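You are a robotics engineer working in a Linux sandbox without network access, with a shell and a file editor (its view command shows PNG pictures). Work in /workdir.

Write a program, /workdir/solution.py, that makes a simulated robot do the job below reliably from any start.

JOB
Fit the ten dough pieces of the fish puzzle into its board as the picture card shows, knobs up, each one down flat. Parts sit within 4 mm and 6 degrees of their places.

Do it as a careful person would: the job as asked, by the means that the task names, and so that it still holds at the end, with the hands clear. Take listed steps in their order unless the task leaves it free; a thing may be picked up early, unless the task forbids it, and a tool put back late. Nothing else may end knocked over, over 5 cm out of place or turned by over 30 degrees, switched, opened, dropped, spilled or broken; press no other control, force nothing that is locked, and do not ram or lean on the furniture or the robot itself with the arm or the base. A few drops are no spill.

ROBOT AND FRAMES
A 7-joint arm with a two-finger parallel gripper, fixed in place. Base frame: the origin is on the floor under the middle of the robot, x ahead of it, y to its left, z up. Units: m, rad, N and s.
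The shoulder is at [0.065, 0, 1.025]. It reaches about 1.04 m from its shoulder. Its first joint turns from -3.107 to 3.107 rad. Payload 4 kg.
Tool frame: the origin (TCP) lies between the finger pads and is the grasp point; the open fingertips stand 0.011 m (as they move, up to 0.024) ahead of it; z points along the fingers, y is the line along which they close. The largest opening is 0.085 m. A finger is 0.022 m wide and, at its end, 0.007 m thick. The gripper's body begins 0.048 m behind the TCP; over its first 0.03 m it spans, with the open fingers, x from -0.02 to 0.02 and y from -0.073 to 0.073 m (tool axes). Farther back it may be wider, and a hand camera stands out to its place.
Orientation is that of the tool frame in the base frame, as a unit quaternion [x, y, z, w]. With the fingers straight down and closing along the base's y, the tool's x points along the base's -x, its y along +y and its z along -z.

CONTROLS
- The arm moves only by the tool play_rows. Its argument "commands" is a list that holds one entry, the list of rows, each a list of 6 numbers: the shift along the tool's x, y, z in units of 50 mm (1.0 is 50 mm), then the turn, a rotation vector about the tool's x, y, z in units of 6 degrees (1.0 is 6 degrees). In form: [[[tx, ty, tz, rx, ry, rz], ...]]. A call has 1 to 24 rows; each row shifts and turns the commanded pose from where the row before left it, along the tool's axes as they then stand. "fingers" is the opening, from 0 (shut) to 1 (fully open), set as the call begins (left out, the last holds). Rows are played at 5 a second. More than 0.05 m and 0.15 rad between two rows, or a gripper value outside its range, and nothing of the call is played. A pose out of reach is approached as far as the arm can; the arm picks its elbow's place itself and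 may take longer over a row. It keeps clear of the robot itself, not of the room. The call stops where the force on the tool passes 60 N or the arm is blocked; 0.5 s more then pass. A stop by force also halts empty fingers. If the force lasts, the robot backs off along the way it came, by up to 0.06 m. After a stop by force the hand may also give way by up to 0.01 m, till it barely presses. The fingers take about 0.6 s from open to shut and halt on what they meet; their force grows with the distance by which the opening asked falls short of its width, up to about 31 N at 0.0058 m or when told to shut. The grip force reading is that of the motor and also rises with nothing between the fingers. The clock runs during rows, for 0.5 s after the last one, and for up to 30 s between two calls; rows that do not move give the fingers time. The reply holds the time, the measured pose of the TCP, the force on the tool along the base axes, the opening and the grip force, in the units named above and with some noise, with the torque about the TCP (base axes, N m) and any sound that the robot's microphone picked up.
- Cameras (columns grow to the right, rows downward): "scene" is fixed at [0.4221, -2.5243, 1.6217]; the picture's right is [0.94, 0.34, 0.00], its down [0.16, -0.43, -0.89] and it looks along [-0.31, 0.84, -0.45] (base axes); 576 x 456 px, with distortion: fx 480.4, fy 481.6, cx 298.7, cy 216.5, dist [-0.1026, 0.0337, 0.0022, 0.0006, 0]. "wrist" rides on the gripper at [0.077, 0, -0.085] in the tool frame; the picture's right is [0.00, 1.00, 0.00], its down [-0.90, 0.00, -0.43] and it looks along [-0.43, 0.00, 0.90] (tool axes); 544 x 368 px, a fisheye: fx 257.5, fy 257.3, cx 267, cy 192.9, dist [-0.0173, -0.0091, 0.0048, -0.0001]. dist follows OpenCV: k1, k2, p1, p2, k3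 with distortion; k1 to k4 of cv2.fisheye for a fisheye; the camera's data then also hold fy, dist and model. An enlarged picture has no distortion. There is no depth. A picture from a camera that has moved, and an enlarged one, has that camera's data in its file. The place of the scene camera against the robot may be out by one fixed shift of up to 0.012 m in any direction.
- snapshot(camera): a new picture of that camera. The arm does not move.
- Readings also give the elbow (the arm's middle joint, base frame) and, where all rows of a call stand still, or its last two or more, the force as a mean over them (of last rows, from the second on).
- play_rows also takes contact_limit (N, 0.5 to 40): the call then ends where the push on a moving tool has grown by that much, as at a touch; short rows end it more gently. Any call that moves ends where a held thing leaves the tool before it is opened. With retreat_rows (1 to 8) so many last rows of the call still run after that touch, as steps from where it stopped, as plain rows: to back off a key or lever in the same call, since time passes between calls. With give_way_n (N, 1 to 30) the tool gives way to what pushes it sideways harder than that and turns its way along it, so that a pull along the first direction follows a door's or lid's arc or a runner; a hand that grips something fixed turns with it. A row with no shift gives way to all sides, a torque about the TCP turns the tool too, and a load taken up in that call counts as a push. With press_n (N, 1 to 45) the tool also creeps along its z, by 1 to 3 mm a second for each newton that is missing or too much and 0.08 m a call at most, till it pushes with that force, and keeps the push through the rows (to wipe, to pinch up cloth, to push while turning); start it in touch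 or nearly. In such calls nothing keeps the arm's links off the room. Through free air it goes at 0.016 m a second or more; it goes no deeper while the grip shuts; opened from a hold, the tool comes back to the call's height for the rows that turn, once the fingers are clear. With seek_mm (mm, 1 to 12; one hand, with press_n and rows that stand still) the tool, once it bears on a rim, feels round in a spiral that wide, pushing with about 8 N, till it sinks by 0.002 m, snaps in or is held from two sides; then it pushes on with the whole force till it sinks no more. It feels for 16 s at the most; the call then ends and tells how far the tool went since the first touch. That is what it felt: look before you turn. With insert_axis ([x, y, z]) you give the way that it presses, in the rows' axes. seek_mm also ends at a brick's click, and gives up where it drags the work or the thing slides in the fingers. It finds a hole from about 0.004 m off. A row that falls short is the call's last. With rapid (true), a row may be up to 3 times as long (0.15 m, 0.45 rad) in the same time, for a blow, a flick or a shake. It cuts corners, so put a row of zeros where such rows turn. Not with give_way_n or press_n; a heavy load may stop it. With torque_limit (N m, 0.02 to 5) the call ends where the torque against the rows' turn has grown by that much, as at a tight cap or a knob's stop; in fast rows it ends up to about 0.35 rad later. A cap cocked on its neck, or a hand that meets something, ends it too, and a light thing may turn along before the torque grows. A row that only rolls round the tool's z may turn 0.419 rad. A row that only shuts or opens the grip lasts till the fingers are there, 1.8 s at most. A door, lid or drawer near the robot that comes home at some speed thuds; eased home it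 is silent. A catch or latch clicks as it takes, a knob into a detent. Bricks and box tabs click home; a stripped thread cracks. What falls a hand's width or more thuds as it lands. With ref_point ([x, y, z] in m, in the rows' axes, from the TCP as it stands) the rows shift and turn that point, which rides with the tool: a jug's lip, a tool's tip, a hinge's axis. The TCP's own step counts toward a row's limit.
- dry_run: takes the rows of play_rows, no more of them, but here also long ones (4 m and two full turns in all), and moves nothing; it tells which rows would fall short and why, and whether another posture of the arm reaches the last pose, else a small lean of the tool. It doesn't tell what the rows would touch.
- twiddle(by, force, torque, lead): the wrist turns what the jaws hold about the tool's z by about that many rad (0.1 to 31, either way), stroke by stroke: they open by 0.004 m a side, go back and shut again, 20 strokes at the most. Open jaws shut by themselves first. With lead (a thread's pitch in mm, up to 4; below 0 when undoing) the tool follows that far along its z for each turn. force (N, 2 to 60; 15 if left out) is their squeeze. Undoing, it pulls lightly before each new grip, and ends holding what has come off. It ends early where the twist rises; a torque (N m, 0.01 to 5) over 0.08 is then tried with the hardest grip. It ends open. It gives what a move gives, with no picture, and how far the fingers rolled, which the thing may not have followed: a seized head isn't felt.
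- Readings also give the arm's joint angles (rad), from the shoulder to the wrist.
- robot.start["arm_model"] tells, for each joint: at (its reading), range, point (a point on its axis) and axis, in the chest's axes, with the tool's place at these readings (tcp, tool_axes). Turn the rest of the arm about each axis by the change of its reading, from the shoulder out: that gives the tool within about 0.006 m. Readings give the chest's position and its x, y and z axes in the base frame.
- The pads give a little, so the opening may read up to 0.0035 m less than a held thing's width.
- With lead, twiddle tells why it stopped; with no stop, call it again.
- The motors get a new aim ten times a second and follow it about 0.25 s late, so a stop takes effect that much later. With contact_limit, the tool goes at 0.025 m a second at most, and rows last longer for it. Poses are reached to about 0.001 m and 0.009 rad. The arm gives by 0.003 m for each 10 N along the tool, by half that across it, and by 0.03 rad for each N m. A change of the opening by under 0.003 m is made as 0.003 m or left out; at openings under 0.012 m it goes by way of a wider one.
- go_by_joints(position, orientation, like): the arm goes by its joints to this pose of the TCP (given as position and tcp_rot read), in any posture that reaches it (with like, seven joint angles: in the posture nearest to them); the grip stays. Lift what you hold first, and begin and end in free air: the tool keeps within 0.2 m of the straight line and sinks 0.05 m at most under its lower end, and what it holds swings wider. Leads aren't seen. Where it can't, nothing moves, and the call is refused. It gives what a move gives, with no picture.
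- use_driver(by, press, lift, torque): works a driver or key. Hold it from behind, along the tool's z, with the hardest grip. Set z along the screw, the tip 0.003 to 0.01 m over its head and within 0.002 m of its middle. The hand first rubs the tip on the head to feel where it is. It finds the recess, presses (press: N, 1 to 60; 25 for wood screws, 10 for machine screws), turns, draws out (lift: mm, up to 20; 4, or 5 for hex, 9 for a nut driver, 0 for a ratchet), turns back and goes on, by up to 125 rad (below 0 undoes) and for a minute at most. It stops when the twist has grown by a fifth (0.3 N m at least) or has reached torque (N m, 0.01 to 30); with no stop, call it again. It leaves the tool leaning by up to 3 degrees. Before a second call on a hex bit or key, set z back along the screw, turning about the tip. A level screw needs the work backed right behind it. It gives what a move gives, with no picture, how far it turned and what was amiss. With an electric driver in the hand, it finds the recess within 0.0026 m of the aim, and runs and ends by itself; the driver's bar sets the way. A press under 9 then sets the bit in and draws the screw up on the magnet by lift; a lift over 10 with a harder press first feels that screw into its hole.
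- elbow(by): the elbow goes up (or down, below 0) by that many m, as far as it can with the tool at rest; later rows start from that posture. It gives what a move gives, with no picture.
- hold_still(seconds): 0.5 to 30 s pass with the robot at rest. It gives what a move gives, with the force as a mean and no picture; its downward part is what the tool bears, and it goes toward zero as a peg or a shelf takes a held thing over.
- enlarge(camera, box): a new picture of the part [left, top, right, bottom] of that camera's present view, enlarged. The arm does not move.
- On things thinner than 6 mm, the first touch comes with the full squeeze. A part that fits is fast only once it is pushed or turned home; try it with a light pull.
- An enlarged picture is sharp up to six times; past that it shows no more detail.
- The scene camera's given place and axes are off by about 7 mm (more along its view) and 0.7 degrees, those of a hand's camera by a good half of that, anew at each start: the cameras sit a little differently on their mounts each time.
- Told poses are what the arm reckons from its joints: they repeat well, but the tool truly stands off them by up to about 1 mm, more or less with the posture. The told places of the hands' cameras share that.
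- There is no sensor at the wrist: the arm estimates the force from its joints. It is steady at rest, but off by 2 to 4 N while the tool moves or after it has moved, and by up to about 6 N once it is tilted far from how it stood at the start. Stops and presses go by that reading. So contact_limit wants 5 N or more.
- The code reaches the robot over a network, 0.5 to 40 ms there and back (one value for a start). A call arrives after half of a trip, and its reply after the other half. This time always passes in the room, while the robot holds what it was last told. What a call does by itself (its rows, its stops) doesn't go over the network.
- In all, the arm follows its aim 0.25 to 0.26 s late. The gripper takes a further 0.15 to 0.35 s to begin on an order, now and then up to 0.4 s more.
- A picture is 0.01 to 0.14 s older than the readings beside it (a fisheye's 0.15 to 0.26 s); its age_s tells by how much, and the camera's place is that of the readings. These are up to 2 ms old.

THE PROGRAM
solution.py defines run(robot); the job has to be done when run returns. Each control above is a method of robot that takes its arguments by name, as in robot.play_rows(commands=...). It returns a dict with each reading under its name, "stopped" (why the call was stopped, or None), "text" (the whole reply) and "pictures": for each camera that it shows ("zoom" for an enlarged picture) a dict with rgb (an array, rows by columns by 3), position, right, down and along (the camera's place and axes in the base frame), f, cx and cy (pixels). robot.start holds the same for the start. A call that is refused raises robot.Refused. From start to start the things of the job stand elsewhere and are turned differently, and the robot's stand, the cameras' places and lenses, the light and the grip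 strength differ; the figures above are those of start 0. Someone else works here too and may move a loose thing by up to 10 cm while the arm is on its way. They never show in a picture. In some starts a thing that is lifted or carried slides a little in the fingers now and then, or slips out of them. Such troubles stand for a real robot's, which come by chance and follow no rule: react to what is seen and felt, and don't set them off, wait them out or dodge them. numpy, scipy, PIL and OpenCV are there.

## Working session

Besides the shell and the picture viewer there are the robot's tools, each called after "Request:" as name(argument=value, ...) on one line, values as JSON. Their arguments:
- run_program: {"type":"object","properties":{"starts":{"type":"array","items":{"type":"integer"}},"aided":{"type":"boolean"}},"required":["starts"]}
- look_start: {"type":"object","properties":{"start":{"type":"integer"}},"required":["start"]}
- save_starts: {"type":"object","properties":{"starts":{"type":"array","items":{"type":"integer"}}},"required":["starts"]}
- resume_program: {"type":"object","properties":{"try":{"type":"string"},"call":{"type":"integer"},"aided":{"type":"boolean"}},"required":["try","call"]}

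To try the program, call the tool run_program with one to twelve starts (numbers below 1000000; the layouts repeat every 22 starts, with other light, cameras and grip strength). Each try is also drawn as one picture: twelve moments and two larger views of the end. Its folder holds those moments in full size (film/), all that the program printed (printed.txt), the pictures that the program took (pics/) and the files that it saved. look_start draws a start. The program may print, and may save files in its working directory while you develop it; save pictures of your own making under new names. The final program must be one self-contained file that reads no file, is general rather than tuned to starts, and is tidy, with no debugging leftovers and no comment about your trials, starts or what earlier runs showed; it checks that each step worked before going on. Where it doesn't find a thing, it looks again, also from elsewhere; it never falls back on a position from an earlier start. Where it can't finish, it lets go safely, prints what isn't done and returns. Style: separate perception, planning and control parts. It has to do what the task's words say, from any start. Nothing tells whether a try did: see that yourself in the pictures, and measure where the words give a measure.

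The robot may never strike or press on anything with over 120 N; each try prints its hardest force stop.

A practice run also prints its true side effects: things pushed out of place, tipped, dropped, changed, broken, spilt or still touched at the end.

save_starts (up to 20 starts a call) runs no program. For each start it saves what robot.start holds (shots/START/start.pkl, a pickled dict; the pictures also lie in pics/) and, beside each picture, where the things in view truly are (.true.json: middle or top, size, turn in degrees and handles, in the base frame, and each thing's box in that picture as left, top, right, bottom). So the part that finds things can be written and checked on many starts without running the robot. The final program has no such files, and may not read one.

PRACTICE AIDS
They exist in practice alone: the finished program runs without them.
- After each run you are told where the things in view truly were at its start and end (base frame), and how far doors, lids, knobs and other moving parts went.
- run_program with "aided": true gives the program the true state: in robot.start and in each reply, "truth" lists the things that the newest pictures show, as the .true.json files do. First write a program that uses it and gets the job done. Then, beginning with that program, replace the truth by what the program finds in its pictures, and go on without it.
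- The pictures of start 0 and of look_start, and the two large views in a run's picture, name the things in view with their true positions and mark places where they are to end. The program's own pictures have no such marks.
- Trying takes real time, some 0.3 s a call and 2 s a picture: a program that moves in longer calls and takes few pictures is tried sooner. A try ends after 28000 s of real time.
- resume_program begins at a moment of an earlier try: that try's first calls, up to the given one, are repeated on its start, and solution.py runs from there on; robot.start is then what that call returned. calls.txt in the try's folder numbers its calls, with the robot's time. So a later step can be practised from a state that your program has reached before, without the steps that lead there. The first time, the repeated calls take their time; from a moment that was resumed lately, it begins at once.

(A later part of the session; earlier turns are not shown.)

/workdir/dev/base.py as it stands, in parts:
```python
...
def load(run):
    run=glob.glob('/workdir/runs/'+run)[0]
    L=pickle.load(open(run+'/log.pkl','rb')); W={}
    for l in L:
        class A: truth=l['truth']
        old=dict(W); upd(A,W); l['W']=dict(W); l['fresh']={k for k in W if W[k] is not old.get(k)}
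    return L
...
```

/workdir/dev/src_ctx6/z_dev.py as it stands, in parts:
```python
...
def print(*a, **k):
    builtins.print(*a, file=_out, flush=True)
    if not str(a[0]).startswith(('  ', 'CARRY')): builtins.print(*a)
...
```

```bash
cd /workdir; cat src/b3_scene.py
```

```text
# A piece as fitted to a picture: its pose, how it is squashed, and the fit itself.
Sighting = namedtuple("Sighting", "pose shape fit")
# The piece in the fingers: its pose in the tool frame and its shape there.
Hold = namedtuple("Hold", "piece pose shape")


def spread_of(shift, rise, lean, yaw, squashing=0.0):
    """Allowances for a piece's fit, from millimetres, degrees and a share of its width."""
    return np.r_[np.array([shift, shift, rise]) * MM, np.array([lean, lean, yaw]) * DEG, squashing]


class Scene:
    """What is known of the table and the things on it."""

    def __init__(self):
        self.height = TABLE_HEIGHT
        self.table = self.card = self.board = self.hold = None
        self.loose = {}     # poses in the base frame
        self.seated = {}    # poses in the board's frame
        self.strays = []    # colour and place of each patch that could not be told
        self.shapes = {piece: np.eye(4) for piece in PIECES}
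        self.pinched = {piece: np.zeros(3) for piece in PIECES}   # the last grip's line, in the piece's frame

    def missing(self):
        return [piece for piece in PIECES if piece not in self.loose and piece not in self.seated
                and not (self.hold and self.hold.piece is piece)]

    def lacks(self, colour):
        return any(piece.colour == colour for piece in self.missing())

    def lying(self):
        """The pose in the base frame of each piece that is known and not held."""
        return {**self.loose, **{piece: self.board @ pose for piece, pose in self.seated.items()}}

    def forget(self, piece):
        self.loose.pop(piece, None)
        self.seated.pop(piece, None)

    def forms(self, piece):
        """The shapes that a piece may have: as last seen, or dented by its last grip."""
        dents = (0, 0.08, 0.16) if self.pinched[piece].any() else (0,)
        return [self.shapes[piece] + squash(self.pinched[piece], dent) for dent in dents]

    def width(self, piece, direction):
        """The share of its width along a direction that a piece has kept."""
        return np.linalg.norm(self.shapes[piece][:3, :3] @ direction)

    def board_gap(self, point):
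        """How far a point is from the board, seen from above."""
        local = carry_points(np.linalg.inv(self.board), point)[:2]
        return np.linalg.norm(np.maximum(abs(local) - BOARD_HALF, 0))

    def on_table(self, piece):
        return piece.lies_flat(self.loose[piece], self.height)

    def tallest(self):
        """The height of the highest knob or corner of a piece that is not held, or of a seated one's knob."""
        tops = [carry_points(pose, np.r_[piece.corners, [KNOB_TOP * UP]])[:, 2].max()
                for piece, pose in self.loose.items()]
        return max(tops + [self.height + RECESS_FLOOR + KNOB_TOP])

    def blocked(self, piece):
        """Whether another piece, known or not, may lie on a piece's seat."""
        seat = carry_outline(self.board @ piece.place, piece.outline)
        discs = [(point, 40 * MM) for colour, point in self.strays if self.lacks(colour)]
        discs += [(pose[:3, 3], other.radius) for other, pose in self.loose.items()
                  if other is not piece and not self.on_table(other)]
        return any(depth_in(seat, [centre[:2]])[0] > -radius for centre, radius in discs)

    def solids(self, view, but=None):
        """All that may hide something in a view, apart from one piece."""
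        bodies = {piece: pose @ self.shapes[piece] for piece, pose in self.lying().items()}
        if self.hold:
            bodies[self.hold.piece] = view.tool @ self.hold.pose @ self.hold.shape
        solids = [solid for piece, pose in bodies.items() if piece is not but
                  for solid in piece_solids(piece, pose)]
        return solids + self.card_solids()

    def card_solids(self):
        return [] if self.card is None else [card_solid(self.card)]

    # ---- the board ----

    def fit_board(self, view, guess, shift, rise, reaches):
        """The board near a guess; `shift` and `rise` (mm) say how far off that may be."""
        level = flat(*guess[:2, 3], self.height, yaw_of(guess))
        spread = np.array([shift, shift, rise, 3 * rise, 3 * rise, 5 * shift]) * MM
        solids = self.solids(view)
        rim = Feature(BOARD_RIM, "wood", lambda _, points: view.hidden(points, solids))
        return fit_outline([view], [rim], lambda step: nudged(level, step), spread, reaches)

    def track_board(self, view):
        """Updates the board from a view; false if it isn't where it was."""
        fit = self.fit_board(view, self.board, 1.5, 0.7, (4, 2, 1))
        print("   board", np.round(difference(fit.pose, self.board) * K, 2), round(fit.support, 2), fit.length)  #D
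        if fit.support < 0.5 or fit.length < 25:
            return False
        self.board = fit.pose
        return True

    def find_board(self, view):
        """Searches a wide view for the board."""
        known, self.seated = self.seated, {}
        centre = np.r_[self.table.pose[:2, 3], self.height]
        match = match_board(view, centre, 0.5, np.arange(0, 360, 5) * DEG, self.solids(view))
        self.seated, before, self.board = known, self.board, match.pose
        fit = self.fit_board(view, match.pose, 12, 2, (16, 10, 5, 3, 2))
        print("   find board", round(match.score, 2), round(fit.support, 2), fit.length)  #D
        found = match.score > 0.25 and fit.support > 0.55 and fit.length > 120
        self.board = fit.pose if found else before
        return found

    # ---- the pieces ----

    def fit_piece(self, views, piece, pose, shape, spread, reaches, with_knob=False):
        """A piece near a pose.  It shifts and turns about its knob, along the hand's level axes."""
        axes, knob = hand_axes(views[0].tool), knob_of(pose)
        narrower = squash(self.pinched[piece], 1.0)
        solids = {view: self.solids(view, but=piece) for view in views}

        def rigid(params):
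            return frame(knob + axes @ params[:3], turn(axes @ params[3:6])) @ frame(-knob) @ pose

        def obscured(view, points):
            return view.hidden(points, solids[view] + [knob_solid(pose)]) | view.sunken(points, self.board)

        features = [Feature(piece.rim, piece.colour, obscured)]
        if with_knob:
            features.append(Feature(KNOB, "wood", lambda view, points: view.hidden(points, solids[view])))
        fit = fit_outline(views, features, lambda params: rigid(params) @ (shape + params[6] * narrower),
                          spread, reaches)
        return Sighting(rigid(fit.params), shape + fit.params[6] * narrower, fit)

    def patches(self, view, colour, centre, half, cell):
        """The patches of a colour on the table that no known piece explains."""
        chart = Chart([view], np.r_[centre[:2], self.height + PIECE_TOP], half, cell, self.card_solids())
        known = [prism(pose, grown(piece.outline, 4 * MM), -5 * MM, PIECE_TOP + 4 * MM)
                 for piece, pose in self.lying().items() if piece.colour == colour]
        patches = [patch[~view.hidden(patch, known)] for patch in chart.patches(colour, 2e-4, bridge=3)]
        to_table = np.linalg.inv(self.table.pose)
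        return [patch for patch in patches if len(patch) * cell ** 2 > 2e-4
                and (abs(carry_points(to_table, patch.mean(0))[:2]) < self.table.half + 0.01).all()]

    def patch_near(self, view, colour, point):
        return min(self.patches(view, colour, point, 0.11, MM),
                   key=lambda patch: np.linalg.norm(patch.mean(0) - point), default=None)

    def guesses(self, view, colour, point):
        """The likely pieces, level poses and shapes for a patch of colour whose top is at a point."""
        for piece in PIECES:
            if piece.colour == colour and piece not in self.seated:
                for shape in self.forms(piece):
                    outline = carry_outline(shape, piece.outline)
                    matches = match_piece(view, outline, colour, point - PIECE_TOP * UP, self.card_solids())
                    for match in matches[:4]:
                        if match.score > max(0.2, matches[0].score - 0.15):
                            yield piece, match.pose, shape

    def accept(self, sightings, views):
        """Records the best of some sightings if it shows most of an outline and has no close rival."""
        def quality(entry):
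            piece, sighting = entry
            return sighting.fit.length / (len(views) * len(piece.rim.upper)), sighting.fit.support

        sightings = sorted(sightings, key=lambda entry: -sum(quality(entry)))
        print("   accept", [(e[0].name, round(yaw_of(e[1].pose) / DEG), *np.round(quality(e), 2).tolist()) for e in sightings[:3]])  #D
        if not sightings:
            return None
        piece, sighting = sightings[0]
        covered, support = quality(sightings[0])
        rivals = [sum(quality((other, rival))) for other, rival in sightings
                  if other is not piece or abs(difference(rival.pose, sighting.pose)[5]) > 20 * DEG]
        if support < 0.75 or covered < (0.65 if len(views) == 1 else 0.3):
            return None
        if max(rivals, default=0) > covered + support - 0.15:
            return None
        self.record(piece, sighting)
        return piece

    def identify(self, view, colour, point):
        """Finds which piece lies flat on the table at a point, and how."""
        return self.accept([
            (piece, self.fit_piece([view], piece, pose, shape, spread_of(4, 0, 0, 8, 0.04), (5, 3, 1.5)))
            for piece, pose, shape in self.guesses(view, colour, point)], [view])

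    def fit_leaning(self, views, piece, pose, shape):
        rough = self.fit_piece(views, piece, pose, shape, spread_of(5, 8, 15, 10, 0.03), (10, 7, 5), True)
        return self.fit_piece(views, piece, rough.pose, rough.shape, spread_of(3, 5, 8, 5, 0.02), (5, 3, 2, 1.5), True)

    def triangulate(self, views, colour, point):
        """Finds which piece lies knob up at a point, at any height; the first view is from above."""
        eye = views[0].eye
        tops = [point + (eye - point) * rise / (eye - point)[2] for rise in np.array([0, 10, 20, 30]) * MM]
        return self.accept([(piece, self.fit_leaning(views, piece, pose, shape))
                            for top in tops for piece, pose, shape in self.guesses(views[0], colour, top)], views)

    def knob_misfit(self, views, piece, pose):
        """The share of a knob's axis at which the views show something other than wood."""
        points = carry_points(pose, np.arange(15, 33, 2)[:, None] * MM * UP)
        body = prism(pose, piece.outline, 0, PIECE_TOP)
        return np.mean([(classify(view.sample(view.pixels(points)[None])[0]) != LABEL["wood"])
                        & ~view.hidden(points, self.solids(view) + [body]) for view in views])

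    def find_tumbled(self, views, colour, point):
        """Finds which piece is at a point, in whatever attitude."""
        patches = [self.patch_near(view, colour, point) for view in views]
        eyes = np.array([view.eye for view, patch in zip(views, patches) if patch is not None])
        patches = [patch for patch in patches if patch is not None]
        if len(patches) < 2:
            return None
        options = [(match.score - 4 * self.knob_misfit(views, piece, match.pose), piece, match.pose, shape)
                   for piece in self.missing() if piece.colour == colour for shape in self.forms(piece)
                   for match in match_solid(eyes, patches, carry_points(shape, piece.corners))]
        score, piece, pose, shape = max(options, key=lambda option: option[0])
        print("   tumbled", piece.name, round(score, 2), np.round(pose[:3, 3], 3), np.round(pose[:3, 2], 2), round(lean_of(pose) / DEG))  #D
        if not tipped(pose):
            return self.accept([(piece, self.fit_leaning(views, piece, pose, shape))], views)
        if score < -2.5:
            return None
        self.loose[piece] = pose
        return piece

    def record(self, piece, sighting):
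        """Notes a piece as seated if it is down flat in its place, and else as loose."""
        self.forget(piece)
        pose, self.shapes[piece] = sighting.pose, sighting.shape
        local = np.linalg.inv(self.board) @ pose
        distance, angle = piece.offset(local)
        if piece.lies_flat(local, RECESS_FLOOR) and distance < 3 * MM and angle < 4.5 * DEG:
            self.seated[piece] = flat(*local[:2, 3], RECESS_FLOOR, yaw_of(local))
        elif piece.lies_flat(pose, self.height):
            self.loose[piece] = flat(*pose[:2, 3], self.height, yaw_of(pose))
        else:
            self.loose[piece] = pose

    def track_loose(self, view, piece, shift):
        """Updates a loose piece that may be `shift` mm off; false if it isn't there."""
        sighting = self.fit_piece([view], piece, self.loose[piece], self.shapes[piece],
                                  spread_of(shift, 0, 0, 1.5 * shift), (2.5 * shift, shift + 1, 2, 1))
        print("   loose", show(sighting))  #D
        if sighting.fit.support < 0.7 or sighting.fit.length < 25:
            return False
        self.loose[piece] = sighting.pose
        return True

    def track_seated(self, view):
        """Updates the seated pieces that a view shows well."""
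        for piece, pose in self.seated.items():
            sighting = self.fit_piece([view], piece, self.board @ pose, self.shapes[piece],
                                      spread_of(0.3, 0, 0, 0.4), (1.5, 1))
            if sighting.fit.support > 0.7 and sighting.fit.length > 25:
                print("   neighbour", piece.name, show(sighting))  #D
                self.seated[piece] = np.linalg.inv(self.board) @ sighting.pose

    def take_hold(self, view, piece):
        """Measures a piece that has just been pinched and still rests where it lay."""
        pose = self.loose[piece]
        shape = self.shapes[piece] + squash(self.pinched[piece], GRIP_SQUASH)
        sighting = self.fit_piece([view], piece, pose, shape, spread_of(1.5, 0.2, 0.3, 3, 0.05), (5, 3, 2, 1))
        print("   pinched", show(sighting))  #D
        if sighting.fit.support < 0.6 or sighting.fit.length < 20:
            return False
        self.forget(piece)
        self.hold = Hold(piece, np.linalg.inv(view.tool) @ sighting.pose, sighting.shape)
        return True

    def track_hold(self, view):
        """Updates the held piece.  Returns how far its rim has moved in the fingers, or None if unseen."""
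        piece, pose = self.hold.piece, view.tool @ self.hold.pose
        sighting = self.fit_piece([view], piece, pose, self.hold.shape, spread_of(0.3, 0, 0, 0.6, 0.015), (2, 1))
        print("   held", show(sighting))  #D
        shift = np.linalg.norm(sighting.fit.params[:2])
        if sighting.fit.support < 0.8 or shift > 0.5 * MM:
            sliding = np.r_[np.array([3, 0.4, 3]) * MM, np.array([3, 10, 4]) * DEG, 0.02]
            sighting = self.fit_piece([view], piece, pose, self.hold.shape, sliding, (10, 6, 3, 2, 1))
            print("   slid", show(sighting))  #D
        if sighting.fit.support < 0.6 or sighting.fit.length < 15:
            return None
        self.hold = Hold(piece, np.linalg.inv(view.tool) @ sighting.pose, sighting.shape)
        moved = carry_points(sighting.pose, piece.rim.upper) - carry_points(pose, piece.rim.upper)
        return np.linalg.norm(moved, axis=1).max()

    def confirm(self, view, piece, pose):
        """Measures a piece that should lie flat at a pose, from above; false if it doesn't."""
        self.forget(piece)
        for shape in self.forms(piece):
            level = self.fit_piece([view], piece, pose, shape, spread_of(2, 0, 0, 3, 0.04), (6, 3))
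            sighting = self.fit_piece([view], piece, level.pose, level.shape, spread_of(3, 4, 8, 2, 0.02), (4, 2, 1), True)
            print("   confirm", piece.name, show(level), show(sighting))  #D
            fit = sighting.fit
            if fit.support > 0.65 and fit.length > 0.25 * len(piece.rim.upper) and fit.extra >= 8:
                if not piece.lies_flat(sighting.pose, pose[2, 3]):
                    return False
                sighting = self.fit_piece([view], piece, level.pose, level.shape, spread_of(1, 0, 0, 2, 0.02), (2, 1))
                self.record(piece, sighting)
                return True
        return False
```

```bash
cd /workdir; cat src/b1_view.py; cat dev/tip.py; cat dev/edit.py
```

```text
# ======================================================================
# Perception
# ======================================================================

# Each surface's place in the chroma plane, once the table is balanced to TABLE_RGB.
TABLE_RGB = np.array([160.0, 180.0, 140.0])
CHROMA = dict(
    table=(0.003, 0.056), white=(0.025, 0.033), wood=(0.12, 0.091), yellow=(0.21, 0.24),
    orange=(0.32, 0.175), red=(0.40, -0.012), pink=(0.21, -0.022), green=(-0.13, 0.24),
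    blue=(-0.27, -0.11), purple=(0.035, -0.13))
LABEL = {name: number for number, name in enumerate(CHROMA)}


def classify(rgb):
    """The label of the surface whose colour is nearest, whatever the brightness."""
    rgb = rgb + np.float32(7)
    red, green, blue = np.moveaxis(rgb / rgb.sum(-1, keepdims=True), -1, 0)
    x, y = (red - (green + blue) / 2) * 0.8165, (green - blue) * 0.7071
    return np.argmin([(x - cx) ** 2 + (y - cy) ** 2 for cx, cy in CHROMA.values()], 0)


def table_balance(rgb):
    """Channel gains that give the pale green table top its reference colour."""
    pixels = cv2.blur(rgb, (5, 5)).reshape(-1, 3)[::3].astype(float)
    pixels = pixels[pixels.sum(1) > 200]
    red, green, blue = (pixels / pixels.sum(1, keepdims=True)).T
    greenness = green - (red + blue) / 2
    pale = (abs(red - blue) < 0.16) & (greenness < 0.12)
    typical = np.percentile(greenness[pale], 94)
    return TABLE_RGB / np.median(pixels[pale & (abs(greenness - typical) < 0.012)], 0)


def camera_pose(picture):
    """Where the robot reckons its camera to be."""
    left, _, right = np.linalg.svd(np.c_[picture["right"], picture["down"], picture["along"]])
    return frame(picture["position"], left @ right)


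def project(lens, pose, points):
    """Pixels of base-frame points, for a fisheye or an enlarged picture."""
    x, y, z = np.moveaxis((points - pose[:3, 3]) @ pose[:3, :3], -1, 0)
    if lens.get("model") == "fisheye":
        radius = np.hypot(x, y) + 1e-12
        angle = np.minimum(np.arctan2(radius, z), 1.5)
        scale = angle * np.polyval([*lens["dist"][::-1], 1], angle ** 2) / radius
    else:
        scale = 1 / np.maximum(z, 1e-6)
    return np.stack([lens["cx"] + lens["f"] * scale * x,
                     lens["cy"] + lens.get("fy", lens["f"]) * scale * y], -1)


def prism(pose, outline, bottom, top):
    """The bounding planes, in the base frame, of a convex outline drawn up between two heights."""
    normals = edge_normals(outline)
    planes = np.r_[np.c_[normals, np.zeros(len(normals)), -(normals * outline).sum(1)],
                   [(0, 0, 1, -top), (0, 0, -1, bottom)]]
    return planes @ np.linalg.inv(pose)


def piece_solids(piece, pose):
    """What a piece hides; not the upper edge of a neighbour that lies level with it."""
    return [prism(pose, grown(piece.outline, 0.5 * MM), 0, PIECE_TOP - MM), knob_solid(pose)]


def knob_solid(pose):
    return prism(pose, rectangle((KNOB_RADIUS, KNOB_RADIUS)), PIECE_TOP, KNOB_TOP)


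def finger_solids(tool, opening):
    """What the fingers hide: each one's tip, its backing and its links, as outlines in (y, z)."""
    y = opening / 2 - 0.7 * MM
    tip = FINGERTIP + 0.3 * MM - 2 * opening ** 2
    parts = (
        (11.5 * MM, [(y, tip - 0.040), (y + 0.0085, tip - 0.040), (y + 0.0085, tip), (y, tip)]),
        (8 * MM, [(y + 0.003, tip - 0.06), (y + 0.0205, tip - 0.06), (y + 0.016, tip - 0.0135),
                  (y + 0.012, tip - 0.0085), (y + 0.003, tip - 0.0085)]),
        (14 * MM, [(y + 0.003, -0.09), (0.075, -0.09), (0.068, -0.05), (y + 0.022, tip - 0.040),
                   (y + 0.003, tip - 0.037)]))
    solids = [prism(tool, rectangle((0.03, 0.06)), -0.12, -0.065)]
    for side in (1, -1):
        axes = frame(axes=np.array([(0, 0, side), (side, 0, 0), (0, 1, 0)]))
        solids += [prism(tool @ axes, np.array(outline), -half, half) for half, outline in parts]
    return solids


class View:
    """A colour-balanced picture with the corrected pose of its camera."""

    def __init__(self, picture, gains, mount, tool, opening):
        self.lens = picture
        self.rgb = picture["rgb"] * gains.astype(np.float32)
        self.told = camera_pose(picture)
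        self.pose = self.told @ mount
        self.eye = self.pose[:3, 3]
        self.tool = tool
        self.fingers = finger_solids(tool, opening)

    def pixels(self, points):
        return project(self.lens, self.pose, points)

    def inside(self, pixels):
        height, width = self.rgb.shape[:2]
        u, v = np.moveaxis(pixels, -1, 0)
        within = (u > 1) & (v > 1) & (u < width - 2) & (v < height - 2)
        if self.lens.get("model") == "fisheye":
            within &= np.hypot(u - self.lens["cx"], v - self.lens["cy"]) < 0.98 * self.lens["f"]
        return within

    def sample(self, pixels):
        return cv2.remap(self.rgb, pixels.astype(np.float32), None, cv2.INTER_LINEAR,
                         borderMode=cv2.BORDER_REPLICATE)

    def hidden(self, points, solids=()):
        """Which points lie behind the fingers or one of the convex solids."""
        behind = np.zeros(len(points), bool)
        for planes in [*self.fingers, *solids]:
            depth = points @ planes[:, :3].T + planes[:, 3]
            rate = (self.eye - points) @ planes[:, :3].T
            crossing = -depth / np.where(abs(rate) < 1e-12, 1e-12, rate)
            enter = np.where(rate < 0, crossing, 0).max(1)
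            leave = np.where(rate >= 0, crossing, 1).min(1)
            behind |= np.maximum(enter, 0) < np.minimum(leave, 1)
        return behind

    def sunken(self, points, board):
        """Which points lie behind the board."""
        inverse = np.linalg.inv(board)
        local, eye = carry_points(inverse, points), carry_points(inverse, self.eye)
        share = (BOARD_TOP + 0.5 * MM - local[:, 2]) / (eye[2] - local[:, 2])
        exits = (local + share[:, None] * (eye - local))[:, :2]
        return (share > 0.01) & (abs(exits) < BOARD_HALF).all(1) & (depth_in(RECESS, exits) < 0.3 * MM)


def find_edges(view, centres, outward, colour, reach, grain):
    """Where a colour ends along lines in a picture.

    The lines run through `centres` along `outward`, `reach` pixels either way; `grain` is
    the pixels to a millimetre.  Returns the offsets along the lines and which of them are good.
    """
    step = max(0.5, 0.12 * grain)
    side = int(max(2.5, 0.9 * grain) / step)
    half = int(reach / step) + 2 * side
    offsets = np.arange(-half, half + 1) * step
    lines = centres[:, None] + offsets[:, None] * outward[:, None]
    along = 0.5 * grain * outward[:, None, ::-1] * (1, -1)
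    rgb = sum(view.sample(lines + shift * along) for shift in (-1, 0, 1)) / 3
    own = classify(rgb) == LABEL[colour]

    # The rough place is where most of the colour lies inside and least outside.
    score = np.cumsum(np.where(own, 1.0, -1.0), 1) - 0.2 * abs(offsets) / step
    rough = score[:, 2 * side:-2 * side].argmax(1) + 2 * side
    rows = np.arange(len(rough))[:, None]
    strip = rough[:, None] + np.arange(-2 * side, 2 * side + 1)
    rgb, own = rgb[rows, strip], own[rows, strip]
    good = (own[:, :2 * side].mean(1) > 0.6) & (own[:, 2 * side + 1:].mean(1) < 0.4)
    good &= view.inside(lines[rows, strip]).all(1)

    # The exact place is the steepest fall of a signal that ignores shade on the outer surface.
    inner, outer = rgb[:, :side].mean(1), rgb[:, -side:].mean(1)
    backdrop = unit(outer) * np.clip(np.linalg.norm(outer, axis=1, keepdims=True) / 60, 0, 1)
    signal = (rgb * unit(inner - (inner * backdrop).sum(1, keepdims=True) * backdrop)[:, None]).sum(2)
    fall = -gaussian_filter1d(signal, max(0.8 / step, side / 4), axis=1, order=1, mode="nearest")
    peak = fall[:, side:-side].argmax(1) + side
    before, top, after = fall[rows, peak[:, None] + (-1, 0, 1)].T
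    good &= (top >= before) & (top >= after) & (top * side > 2)
    between = np.clip(0.5 * (before - after) / np.minimum(before - 2 * top + after, -1e-9), -1, 1)
    return offsets[rough] + (peak - 2 * side + between) * step, good


# Something to seek in pictures: a rim or ball, its colour, and a test for the points that a view can't see.
Feature = namedtuple("Feature", "solid colour obscured")


class Trace:
    """The edges that one view shows near a feature's silhouette."""

    def __init__(self, view, feature, pose, reach):
        solid, colour, obscured = feature
        local, normals, tangents = solid.silhouette(carry_points(np.linalg.inv(pose), view.eye))
        points = carry_points(pose, local)
        pixels = view.pixels(points)
        out = normals @ np.linalg.inv(pose[:3, :3])
        along = unit(view.pixels(carry_points(pose, local + MM * tangents)) - pixels)
        outward = along[:, ::-1] * (1, -1)
        grain = ((view.pixels(points + MM * unit(out)) - pixels) * outward).sum(1)
        outward, grain = outward * np.sign(grain)[:, None], abs(grain)
        margin = (2.2 * grain[:, None] + 4) * outward
        seen = view.inside(pixels - margin) & view.inside(pixels + margin) & (grain > 0.05)
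        seen &= ~obscured(view, points + 0.8 * MM * out)
        used, offsets, typical = np.flatnonzero(seen), np.zeros(0), 1.0
        if len(used):
            typical = np.median(grain[used])
            offsets, good = find_edges(view, pixels[used], outward[used], colour, reach / MM * typical, typical)
            used, offsets = used[good], offsets[good]
        self.view, self.expected = view, seen.sum()
        self.local, self.outward, self.grain = local[used], outward[used], grain[used]
        self.edges = pixels[used] + offsets[:, None] * self.outward
        # Errors along one edge go together, so a single sample counts for little.
        self.noise = np.full(len(used), max(0.5, 0.8 / typical) * MM)
        self.tolerance = np.full(len(used), max(0.25 * MM, 0.35 / typical * MM, 0.12 * reach))

    def misses(self, pose):
        moved = self.view.pixels(carry_points(pose, self.local))
        return ((moved - self.edges) * self.outward).sum(1) / self.grain * MM

    def agreeing(self, pose):
        return int((abs(self.misses(pose)) < np.maximum(1.8 * self.tolerance, 0.65 * MM)).sum())


# support: the share of the first feature's outline in view that lies on an edge;
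# length: how many of its samples do; extra: how many samples of the other features do.
Fit = namedtuple("Fit", "pose params covariance support length extra")


def fit_outline(views, features, build, spread, reaches):
    """Fits the silhouettes of a thing's features to the edges of their colours.

    `build` turns parameters into the thing's pose, `spread` is how far each parameter may be
    from zero, and `reaches` are the shrinking distances (mm) within which edges are sought.
    """
    spread = np.array(spread, float) + 1e-7
    params = np.zeros(len(spread))
    for reach in reaches:
        traces = [Trace(view, feature, build(params), reach * MM) for feature in features for view in views]
        outlines, others = traces[:len(views)], traces[len(views):]
        if sum(len(trace.edges) for trace in outlines) < 8:
            return Fit(build(0 * params), 0 * params, np.diag(spread ** 2), 0.0, 0, 0)
        noise = np.concatenate([trace.noise for trace in traces])
        tolerance = np.concatenate([trace.tolerance for trace in traces])

        def misses(trial):
            pose = build(trial)
            return np.concatenate([trace.misses(pose) for trace in traces])

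        miss = misses(params)
        slopes = np.array([misses(params + 1e-5 * axis) - miss for axis in np.eye(len(params))]).T / 1e-5
        for slack in (4, 2, 1.4, 1, 1):
            weights = 1 / (1 + (miss / (slack * tolerance)) ** 2) ** 2 / noise ** 2
            information = (slopes.T * weights) @ slopes + np.diag(spread ** -2)
            params = params - np.linalg.solve(information, slopes.T @ (weights * miss) + params / spread ** 2)
            miss = misses(params)
    pose = build(params)
    length, extra = (sum(trace.agreeing(pose) for trace in group) for group in (outlines, others))
    support = length / sum(trace.expected for trace in outlines)
    return Fit(pose, params, np.linalg.inv(information), support, length, extra)


def solve_mount(views, fits):
    """The correction of the camera's mount and the board's pose that make several fits agree.

    Also returns how well they do, in units of the expected error.
    """
    arm_error = np.diag([0.3 * MM] * 3 + [0.001] * 3) ** 2
    weights = [np.linalg.cholesky(np.linalg.inv(fit.covariance + arm_error)).T for fit in fits]
    seen = [np.linalg.inv(view.pose) @ fit.pose for view, fit in zip(views, fits)]

    def errors(x):
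        mount, board = nudged(np.eye(4), x[:6]), flat(*x[6:])
        misfits = [weight @ difference(view.told @ mount @ pose, board)
                   for view, pose, weight in zip(views, seen, weights)]
        return np.r_[np.concatenate(misfits), x[:3] / (4 * MM), x[3:6] / 0.007, (x[8] - TABLE_HEIGHT) / (2 * MM)]

    first = fits[0].pose
    solution = least_squares(errors, np.r_[np.zeros(6), first[:3, 3], yaw_of(first)], x_scale=MM)
    return nudged(np.eye(4), solution.x[:6]), flat(*solution.x[6:]), np.sqrt(np.mean(solution.fun ** 2))


class Camera:
    """Takes the wrist pictures.  It holds the colour balance and the correction of the mount."""

    def __init__(self, robot, opening):
        self.robot, self.opening = robot, opening
        self.first = robot.start["pictures"]["wrist"]
        self.in_tool = np.linalg.inv(tool_pose(robot.start)) @ camera_pose(self.first)
        self.gains = table_balance(self.first["rgb"])
        self.mount = np.eye(4)

    def view(self, picture):
        tool = camera_pose(picture) @ np.linalg.inv(self.in_tool)
        return View(picture, self.gains, self.mount, tool, self.opening())

    def wide(self, rebalance=False):
        picture = self.robot.snapshot(camera="wrist")["pictures"]["wrist"]
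        if rebalance:
            self.gains = table_balance(picture["rgb"])
        return self.view(picture)

    def close(self, tool, point, radius):
        """An enlarged view of a level disc."""
        angles = np.linspace(0, 2 * np.pi, 16)
        circle = point + radius * np.c_[np.cos(angles), np.sin(angles), np.zeros(16)]
        pixels = project(self.first, tool @ self.in_tool @ self.mount, circle)
        size = np.array(self.first["rgb"].shape[1::-1])
        low = np.clip(pixels.min(0), 0, size - 24)
        high = np.clip(pixels.max(0), low + 24, size)
        reply = self.robot.enlarge(camera="wrist", box=[int(side) for side in (*low, *high)])
        return self.view(reply["pictures"]["zoom"])

_move = Job.move; _rng = None; _drops = []
def move(self, piece, carry):
    global _rng
    if _rng is None: _rng = np.random.default_rng(int(abs(self.scene.board[0, 3]) * 1e5))
    n = len(self.scene.seated); pl = self.planner; A = self.arm; S = self.scene
    if n in (0, 1, 3, 4, 6, 7, 8, 9) and n not in _drops and S.on_table(piece):
        _drops.append(n); k = knob_of(S.loose[piece])
        s0 = min((Stance(k, pl.unwound(k, y), -25 * DEG) for y in pl.YAWS), key=lambda s: pl.strain(s) + _rng.uniform(0, 2))
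        ends = []
        for _ in range(60):
            p = carry_points(S.board, np.r_[_rng.uniform(-1, 1, 2) * (0.11, 0.07), 0]) if n % 3 else pl.free_spot(piece, k)
            ends.append(Stance(p, pl.unwound(p, _rng.uniform(-3.1, 3.1)), _rng.uniform(66, 76) * DEG).level(S.height + piece.radius + (0.035 if n % 3 else 0.012)))
        s1 = min(ends, key=pl.strain)
        if pl.strain(s0) < 8 and pl.strain(s1) < 8 and self.pick(piece, s0):
            A.travel(s1, S.height + 0.16, True)
            A.fingers(30 * MM); A.rest(1); S.hold = None; self.last_seen[piece] = s1.point - UP * (s1.point[2] - S.height)
            A.follow([s1.backed(0.03), s1.backed(0.03).raised(0.08)], 0.01, 0.1)
            print("The FORCED TIP", piece.name)
            return
        if piece not in S.loose: return
    _move(self, piece, carry)
Job.move = move
def sub(path, old, new):
    path='/workdir/src/'+path; s=open(path).read()
    assert s.count(old)==1, (s.count(old), path, old[:70])
    open(path,'w').write(s.replace(old,new))
def between(path, a, b, new):
    path='/workdir/src/'+path; s=open(path).read()
    assert s.count(a)==1, (s.count(a), a); i=s.index(a); j=s.index(b,i+1)
    open(path,'w').write(s[:i]+new+s[j:])
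A,B1,B2,B3,C,D='a_model.py','b1_view.py','b2_chart.py','b3_scene.py','c_planning.py','d_control.py'
```

```bash
cd /workdir; grep -n "tumbled\|edge\|CARRY\|^The\|Not in\|All ten" runs/048_start14/out.txt | tail -42 | cut -c1-170; echo; grep -n "loose" runs/048_start14/out.txt | tail -4 | cut -c1-200
```

```text
161:   edge [-72.  16. -38.] 0.0076 7.0
162:   edge steady 0.0076 7.4
169:CARRY orange upper middle 0.7 16 False t 354.0
207:CARRY red belly fin 1.1 8 False t 402.2
211:The red belly fin: it is not where it was.
216:CARRY red belly fin 1.1 8 False t 416.7
220:The red belly fin: it is not where it was.
225:CARRY red belly fin 1.1 8 False t 429.5
229:The red belly fin: it is not where it was.
234:CARRY red belly fin 1.1 8 False t 441.8
238:The red belly fin: it is not where it was.
243:CARRY red belly fin 1.1 8 False t 454.0
247:The red belly fin: it is not where it was.
252:CARRY red belly fin 1.1 8 False t 466.3
256:The red belly fin: it is not where it was.
261:CARRY red belly fin 1.1 8 False t 478.7
265:The red belly fin: it is not where it was.
270:CARRY red belly fin 1.1 8 False t 490.8
274:The red belly fin: it is not where it was.
279:CARRY yellow head 1.1 16 False t 503.3
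317:CARRY red upper front 1.1 16 False t 562.4
327:The FORCED TIP red upper front
332:CARRY red upper front 0.5 16 False t 603.0
367:CARRY green rear 1.2 0 False t 650.6
377:The FORCED TIP green rear
384:CARRY green rear 0.3 16 False t 692.0
424:CARRY blue top fin 1.3 16 False t 739.6
466:CARRY orange lower tail 1.4 8 False t 801.4
476:The FORCED TIP orange lower tail
490:   tumbled orange lower tail -0.69 [0.072 0.535 0.743] [ 1.    0.05 -0.  ] 90
491:CARRY orange lower tail 0.0 0 True t 867.6
493:   edge [-87.   0.  -0.] 0.0108 4.4
494:   edge steady 0.0108 4.6
500:CARRY orange lower tail 1.1 16 False t 901.8
537:CARRY blue lower front 1.5 16 False t 947.7
547:The FORCED TIP blue lower front
556:CARRY blue lower front 5.3 16 True t 993.7
571:CARRY blue lower front 0.3 16 False t 1027.3
612:CARRY pink lower middle 2.2 8 False t 1069.0
622:The FORCED TIP pink lower middle
627:CARRY pink lower middle 1.7 16 False t 1108.1
761:Not in place: red belly fin.

559:   loose [ 0.2   0.22  0.   -0.   -0.    0.61 -0.  ] 0.85 89+0
574:   loose [-0.    0.53  0.    0.    0.    0.47 -0.  ] 0.94 101+0
615:   loose [-0.57  0.05 -0.    0.   -0.    0.2   0.  ] 0.90 119+0
630:   loose [ 0.06  0.2   0.   -0.   -0.   -0.09  0.  ] 0.78 77+0
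```

```bash
cd /workdir; cat dev/base.py; cat src/z_dev.py; cat dev/v2.py; cat dev/t16.py; sed -n 118,140p src/c_planning.py
```

```text
import sys,time,glob,pickle; sys.path.insert(0,'/workdir')
import numpy as np
K=np.array([1e3,1e3,1e3,57.3,57.3,57.3])
for f in ('src/a_model.py','src/b1_view.py','src/b2_chart.py','src/b3_scene.py','src/c_planning.py'): exec(open('/workdir/'+f).read())
_h=open('/workdir/dev/x_head.py').read(); exec(_h[_h.index('def truth_pose'):])
np.set_printoptions(precision=2,suppress=True,linewidth=190,legacy='1.25')
def show(s): return f"{np.round(s.fit.params*np.r_[K,100],2)} {s.fit.support:.2f} {s.fit.length}+{s.fit.extra}"
def load(run):
    run=glob.glob('/workdir/runs/'+run)[0]
    L=pickle.load(open(run+'/log.pkl','rb')); W={}
    for l in L:
        class A: truth=l['truth']
        old=dict(W); upd(A,W); l['W']=dict(W); l['fresh']={k for k in W if W[k] is not old.get(k)}
    return L
def view_of(L,i):
    l=L[i]; p=dict(l['pic']); p['rgb']=cv2.imdecode(p['rgb'],1)
    return View(p,l['gains'],l['mount'],l['tool'],l['grip'])
def scene_of(L,i):
    d=L[i]['scene']; s=Scene(); s.height=d['height']; s.table=d['table'] and Table(*d['table']); s.card=d['card']; s.board=d['board']
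    s.hold=d['hold'] and Hold(PIECES[d['hold'][0]],*d['hold'][1:])
    for k in ('loose','seated','shapes','pinched'): setattr(s,k,{PIECES[j]:v for j,v in d[k].items()})
    return s
def image(v,k=1): return cv2.resize(np.uint8(np.clip(v.rgb*1.2,0,255)),None,fx=k,fy=k)
def save(name,ims,cols=3):
    h=max(i.shape[0] for i in ims); w=max(i.shape[1] for i in ims); rows=-(-len(ims)//cols); o=np.zeros((rows*h,min(cols,len(ims))*w,3),np.uint8)
    for n,i in enumerate(ims): o[n//cols*h:n//cols*h+i.shape[0],n%cols*w:n%cols*w+i.shape[1]]=i
    cv2.imwrite(name,o[...,::-1])
def draw(v,rim,pose,solids=(),board=None,im=None,k=1):
    if im is None: im=image(v,k)
    P=carry_points(pose,rim.silhouette(carry_points(np.linalg.inv(pose),v.eye))[0]); h=v.hidden(P,solids)
    if board is not None: h|=v.sunken(P,board)
    for q,hh in zip(v.pixels(P),h):
        if abs(q).max()<5000: cv2.circle(im,tuple(np.int32((q*k+(k-1)/2)*16)),14,(255,0,255) if hh else (0,255,255),-1,cv2.LINE_AA,4)
    return im
def edges(v,rim,colour,pose,obscured,reach=1,im=None,k=1):
    """yellow: expected silhouette, green: agreeing edges, red: others"""
    if im is None: im=image(v,k)
    P=carry_points(pose,rim.silhouette(carry_points(np.linalg.inv(pose),v.eye))[0]); out=rim.silhouette(carry_points(np.linalg.inv(pose),v.eye))[1]@np.linalg.inv(pose[:3,:3])
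    h=obscured(v,P+0.8*MM*out); t=Trace(v,Feature(rim,colour,obscured),pose,reach*MM)
    def dot(q,c):
        if abs(q).max()<5000: cv2.circle(im,tuple(np.int32((q*k+(k-1)/2)*16)),20,c,-1,cv2.LINE_AA,4)
    for q,hh in zip(v.pixels(P),h):
        if not hh: dot(q,(0,0,0))
    if len(t.edges):
        for q,m,tol in zip(t.edges,t.misses(pose),t.tolerance): dot(q,(0,255,255) if abs(m)<1.8*tol else (255,0,255))
    return im
def piece_edges(S,v,piece,pose,shape,**k):
    sol=S.solids(v,but=piece)+[knob_solid(pose)]
    return edges(v,piece.rim,piece.colour,pose@shape,lambda v,p:v.hidden(p,sol)|v.sunken(p,S.board),**k)
def board_edges(S,v,pose,**k):
    sol=S.solids(v); return edges(v,BOARD_RIM,'wood',pose,lambda v,p:v.hidden(p,sol),**k)

def cases_of(runs,word):
    for r in runs:
      for d in sorted(glob.glob('/workdir/runs/'+r)):
        L=load(d.split('/')[-1]); seen=set()
        for t in open(d+'/out.txt').read().split('\n'):
            w=t.split()
            if w and w[0]=='pic': i=int(w[1])
            if w and w[0]==word and i not in seen: seen.add(i); yield d.split('/')[-1],L,i,t

def layout(s):
    d=pickle.load(open('/workdir/dev/layouts.pkl','rb'))[s]; sc=Scene(); sc.table=Table(*d['table']); sc.card=d['card']; sc.board=d['board']
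    sc.loose={PIECES[i]:v for i,v in d['loose'].items()}
    return sc,Planner(d['start'],sc,frame((0.0767,0,-0.0847)))


import pickle, builtins, time, traceback
K = np.array([1e3, 1e3, 1e3, 57.3, 57.3, 57.3])
np.set_printoptions(precision=3, suppress=True, linewidth=200, legacy='1.25')
def show(s): return f"{np.round(s.fit.params*np.r_[K,100],2)} {s.fit.support:.2f} {s.fit.length}+{s.fit.extra}"
_LOG = []
_out = open('out.txt', 'w')
def print(*a, **k):
    builtins.print(*a, file=_out, flush=True)
    if not str(a[0]).startswith(('  ', 'CARRY')): builtins.print(*a)
class Proxy:
    def __init__(s, robot): s.r = robot; s.start = robot.start; s.Refused = robot.Refused; s.n = 0; s.last = robot.start
    def __getattr__(s, name):
        def call(**kw):
            r = getattr(s.r, name)(**kw); s.n += 1
            if name in ('snapshot', 'enlarge'):
                sc = s.job.scene; ix = PIECES.index
                pic = dict(r['pictures']['wrist' if name == 'snapshot' else 'zoom']); pic['rgb'] = cv2.imencode('.png', pic['rgb'])[1]
                _LOG.append(dict(n=s.n, pic=pic, truth=r.get('truth'), grip=s.last['grip_width'], gf=s.last['grip_force'], tool=tool_pose(s.last), gains=s.job.camera.gains, mount=s.job.camera.mount,
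                    tag=[f.name for f in traceback.extract_stack() if f.name not in ('call', 'close', 'wide', 'look', 'look_down')][-1],
                    scene=dict(height=sc.height, table=sc.table and tuple(sc.table), card=sc.card, board=sc.board, hold=sc.hold and (ix(sc.hold.piece), *sc.hold[1:]),
                               **{k: {ix(p): v for p, v in getattr(sc, k).items()} for k in ('loose', 'seated', 'shapes', 'pinched')})))
                print('  pic', len(_LOG) - 1, _LOG[-1]['tag'], 'call', s.n, 't', s.last['t'])
            else: s.last = r
            return r
        return call
def run(robot):
    p = Proxy(robot); p.job = Job(p); t = time.time()
    try: p.job.run()
    finally:
        pickle.dump(_LOG, open('log.pkl', 'wb')); sc = p.job.scene
        builtins.print('calls', p.n, 'pics', len(_LOG), 'real %.0f' % (time.time() - t), 'attempts', list(p.job.attempts.values()))
        if sc.seated: builtins.print('worst offset', np.round(np.max([q.offset(v) for q, v in sc.seated.items()], 0) * [1e3, 57.3], 2))
exec(open('dev/base.py').read())
run=sys.argv[1]; p=PIECES[int(sys.argv[2])]; ids=list(map(int,sys.argv[3:])); L=load(run); ims=[]
for i in ids:
    S=scene_of(L,i+1); v=view_of(L,i); pose=S.lying().get(p)
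    if pose is None: ims.append(image(v)); continue
    im=piece_edges(S,v,p,pose,S.shapes[p],reach=2); c=np.int32(v.pixels(pose[:3,3]+PIECE_TOP*UP)); h=170
    ims.append(im[max(c[1]-h,0):c[1]+h,max(c[0]-h,0):c[0]+h]); print(i,np.round(S.shapes[p][:2,:2].ravel(),2),L[i]['W'].get((PIECES.index(p),'t'),{}).get('size'))
save('/tmp/v.png',ims,3)
exec(open('dev/base.py').read())
def test(run,k,ids):
    L=load(run); S=scene_of(L,ids[0]); V=[view_of(L,i) for i in ids]; t=L[ids[0]]['W'].get((k,'t')); print(t['centre'],t['foot_top_z'],t['yaw'],t.get('tilt'))
    p=PIECES[k]; pt=S.patch_near(V[0],p.colour,np.array(t['centre'])).mean(0); t0=time.time(); PP={v:S.patch_near(v,p.colour,pt) for v in V}; S.find_tumbled(V,p.colour,pt); print('time',time.time()-t0)
    ims=[]
    for v in V:
        im=image(v)
        for q in v.pixels(PP[v][::3]): cv2.circle(im,tuple(np.int32(q)),0,(255,255,255),-1)
        if p in S.loose:
            C=np.int32(v.pixels(carry_points(S.loose[p]@S.shapes[p],p.corners))); n=len(C)//2
            cv2.polylines(im,[C[:n]],True,(0,0,0)); cv2.polylines(im,[C[n:]],True,(0,255,255)); cv2.circle(im,tuple(np.int32(v.pixels(knob_of(S.loose[p])))),5,(0,255,0),-1)
        c=np.int32(v.pixels(pt+0.015*UP)); h=170; ims.append(im[max(c[1]-h,0):c[1]+h,max(c[0]-h,0):c[0]+h])
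    return ims
import re
#print([ (m.group(1)) for m in re.finditer(r'pic (\d+) examine',open('runs/041_start13/out.txt').read())])
ims=test('045_start0',1,[42,43,46])+test('041_start13',3,[93,94,97])
save('/tmp/v.png',ims,3)
        return np.linalg.norm((point - self.shoulder)[:2])

    def around(self, azimuth, radius, z):
        return np.r_[self.shoulder[:2] + radius * np.array([np.cos(azimuth), np.sin(azimuth)]), z]

    def unwound(self, point, yaw):
        """The same direction, counted so that the last joint stays inside its range."""
        middle = self.azimuth(point) - np.pi
        return middle + wrap(yaw - middle)

    def facing(self, point, turned=0.0, tilt=0.0):
        """A stance with the camera on the far side, or turned away from that by an angle."""
        return Stance(np.array(point, float), self.azimuth(point) - np.pi + turned, tilt)

    def stance_of(self, pose):
        """The stance of a tool pose."""
        ahead = hand_axes(pose)[:, 0]
        yaw = self.unwound(pose[:3, 3], np.arctan2(ahead[1], ahead[0]))
        tilt = np.arctan2(-pose[:3, 2] @ ahead, -pose[:3, 0] @ ahead)
        return Stance(np.zeros(3), yaw, tilt, np.arcsin(pose[2, 1])).bringing(np.zeros(3), pose[:3, 3])

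    def raised_elbow(self, pose):
        """The wrist and the highest place of the elbow for a tool pose."""
```

```bash
cd /workdir; sed -n 140,168p runs/048_start14/out.txt | cut -c1-190; echo ...; sed -n 205,222p runs/048_start14/out.txt | cut -c1-190
```

```text
   accept [('red belly fin', -26, 0.67, 0.79), ('red belly fin', -26, 0.66, 0.78), ('red belly fin', -138, 0.61, 0.74)]
   travel 4 [ 0.3 -0.2  0.1 -0.3 -0.2 -0.2] sag 0.048 [1.939, 0.876, 0.836, 1.995, 0.087, 0.328, -1.45]
  pic 44 examine call 190 t 244.3
   tumbled red belly fin -0.62 [0.409 0.404 0.76 ] [ 0.79  0.18 -0.59] 126
CARRY red belly fin 0.8 -10 True t 244.3
   travel 2 [-0.1  0.8 -0.7 -0.1  0.1  0.2] sag -0.004 [0.581, 1.276, -0.035, 0.574, -0.358, 1.812, -1.991]
   STOP 0.0128 0.0 [-0.4, -0.5, -3.1] [0.4372, 0.4051, 0.7878]
The red belly fin: a move was cut short (stopped in row 1: the held thing left the tool; the commanded pose is now the measured one).
   travel 1 [ 0.8  0.   0.3  0.1 -0.1  0. ] sag -0.003 [1.122, 0.728, 0.131, 1.154, 0.105, 1.356, -2.047]
  pic 45 spot call 205 t 265.8
   travel 1 [-0.4 -1.1  0.6  0.1  0.1 -0. ] sag -0.003 [1.103, 0.759, 0.065, 1.433, 0.192, 0.988, -1.817]
  pic 46 examine call 209 t 268.8
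   board [ 0.18 -0.05  0.07  0.05  0.06 -0.04] 0.99 346
   travel 2 [ 0.3  0.7 -0.5 -0.3 -0.4 -0.1] sag 0.001 [1.478, 0.998, 0.272, 1.279, 0.405, 1.175, -2.164]
  pic 47 examine call 213 t 272.1
   accept [('red belly fin', -25, 0.62, 0.74), ('red belly fin', -25, 0.62, 0.74), ('red belly fin', -24, 0.64, 0.69)]
   travel 4 [ 0.3  0.6  0.3 -0.1 -0.1  0.3] sag 0.100 [-0.304, 1.072, -1.03, 1.854, 0.466, 0.487, 1.056]
  pic 48 examine call 220 t 293.5
   tumbled red belly fin -0.68 [0.413 0.404 0.758] [ 0.74  0.24 -0.62] 129
CARRY red belly fin 2.0 16 True t 293.5
   travel 2 [ 0.5 -0.2  0.7  0.1  0.3  0.1] sag -0.005 [0.557, 1.34, 0.007, 0.478, -0.456, 1.887, 1.216]
   edge [-72.  16. -38.] 0.0076 7.0
   edge steady 0.0076 7.4
   travel 3 [ 0.5  0.9 -0.5 -0.   0.1 -0.2] sag 0.019 [1.37, 0.838, -0.456, 2.274, 2.569, 0.763, -1.405]
   UNFOLD [1.326, 0.684, -0.543, 2.337, 2.433, 0.698, -1.318]
   travel 1 [ 0.   0.4  0.4  0.2  0.1 -0.1] sag 0.013 [1.035, 0.621, -0.579, 1.585, 0.171, 0.922, 1.012]
  pic 49 spot call 244 t 354.0
  pic 50 spot call 245 t 354.0
   accept [('red belly fin', 79, 0.98, 0.98), ('red belly fin', 79, 0.98, 0.98), ('red belly fin', 79, 0.98, 0.98)]
...
   board [-0.21  0.2  -0.2   0.01 -0.02  0.05] 1.0 299
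   confirm orange upper middle [ 1.14  0.14  0.    0.    0.   -0.03 -0.06] 0.86 125+0 [-0.13  0.01  0.67  0.1  -0.33 -0.07  0.4 ] 0.87 127+37
CARRY red belly fin 1.1 8 False t 402.2
   travel 2 [-1.2 -1.1  0.2 -0.3  0.   0. ] sag -0.003 [1.695, 0.728, 0.056, 1.634, 0.068, 0.67, -0.656]
  pic 57 pick call 300 t 409.5
   loose [ 0.05  0.97 -0.    0.    0.   -0.03 -0.  ] 0.66 71+0
The red belly fin: it is not where it was.
   travel 1 [-0.5 -0.   0.3  0.1 -0.3  0.2] sag -0.001 [1.676, 0.468, -0.124, 1.745, 0.283, 0.794, -0.916]
  pic 58 spot call 308 t 416.7
  pic 59 spot call 309 t 416.7
   accept [('red belly fin', 79, 0.98, 0.98), ('red belly fin', 79, 0.98, 0.98), ('red belly fin', 79, 0.97, 0.97)]
CARRY red belly fin 1.1 8 False t 416.7
   travel 2 [ 0.6  0.8  0.1  0.   0.2 -0.2] sag -0.002 [1.574, 0.735, -0.129, 1.63, 0.262, 0.682, -0.817]
  pic 60 pick call 314 t 422.4
   loose [-1.24  0.75 -0.    0.    0.   -0.01 -0.  ] 0.65 70+0
The red belly fin: it is not where it was.
   travel 1 [ 0.1  1.1  0.4 -0.4  0.1 -0.1] sag -0.001 [1.665, 0.471, -0.129, 1.738, 0.271, 0.803, -0.906]
  pic 61 spot call 322 t 429.5
```

```bash
cd /workdir; python dev/v2.py 048_start14 9 50 57 60; python - <<'E'
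exec(open('/workdir/dev/base.py').read())
L=load('048_start14')
for i in (10,44,48,50,57):
    t=L[i]['W'].get((9,'t')); print(i,{k:(np.round(v,4).tolist() if isinstance(v,(list,tuple)) else v) for k,v in t.items() if k not in('box',)})
E
```

```text
50 [ 1. -0. -0.  1.] [0.054, 0.042, 0.034]
10 {'name': 'puzzle piece', 'centre': [0.158, 0.649, 0.747], 'size': [0.054, 0.042, 0.034], 'yaw': 32.0, 'tilt': 0, 'foot_top_z': [0.73, 0.764]}
44 {'name': 'puzzle piece', 'centre': [0.423, 0.406, 0.751], 'size': [0.054, 0.042, 0.034], 'yaw': 170.0, 'tilt': 131, 'foot_top_z': [0.717, 0.786]}
48 {'name': 'puzzle piece', 'centre': [0.426, 0.407, 0.749], 'size': [0.054, 0.042, 0.034], 'yaw': 175.0, 'tilt': 135, 'foot_top_z': [0.715, 0.783]}
50 {'name': 'puzzle piece', 'centre': [0.037, 0.534, 0.745], 'size': [0.054, 0.042, 0.034], 'yaw': 79.0, 'tilt': 0, 'foot_top_z': [0.728, 0.762]}
57 {'name': 'puzzle piece', 'centre': [0.037, 0.534, 0.745], 'size': [0.054, 0.042, 0.034], 'yaw': 79.0, 'tilt': 0, 'foot_top_z': [0.728, 0.762]}
```

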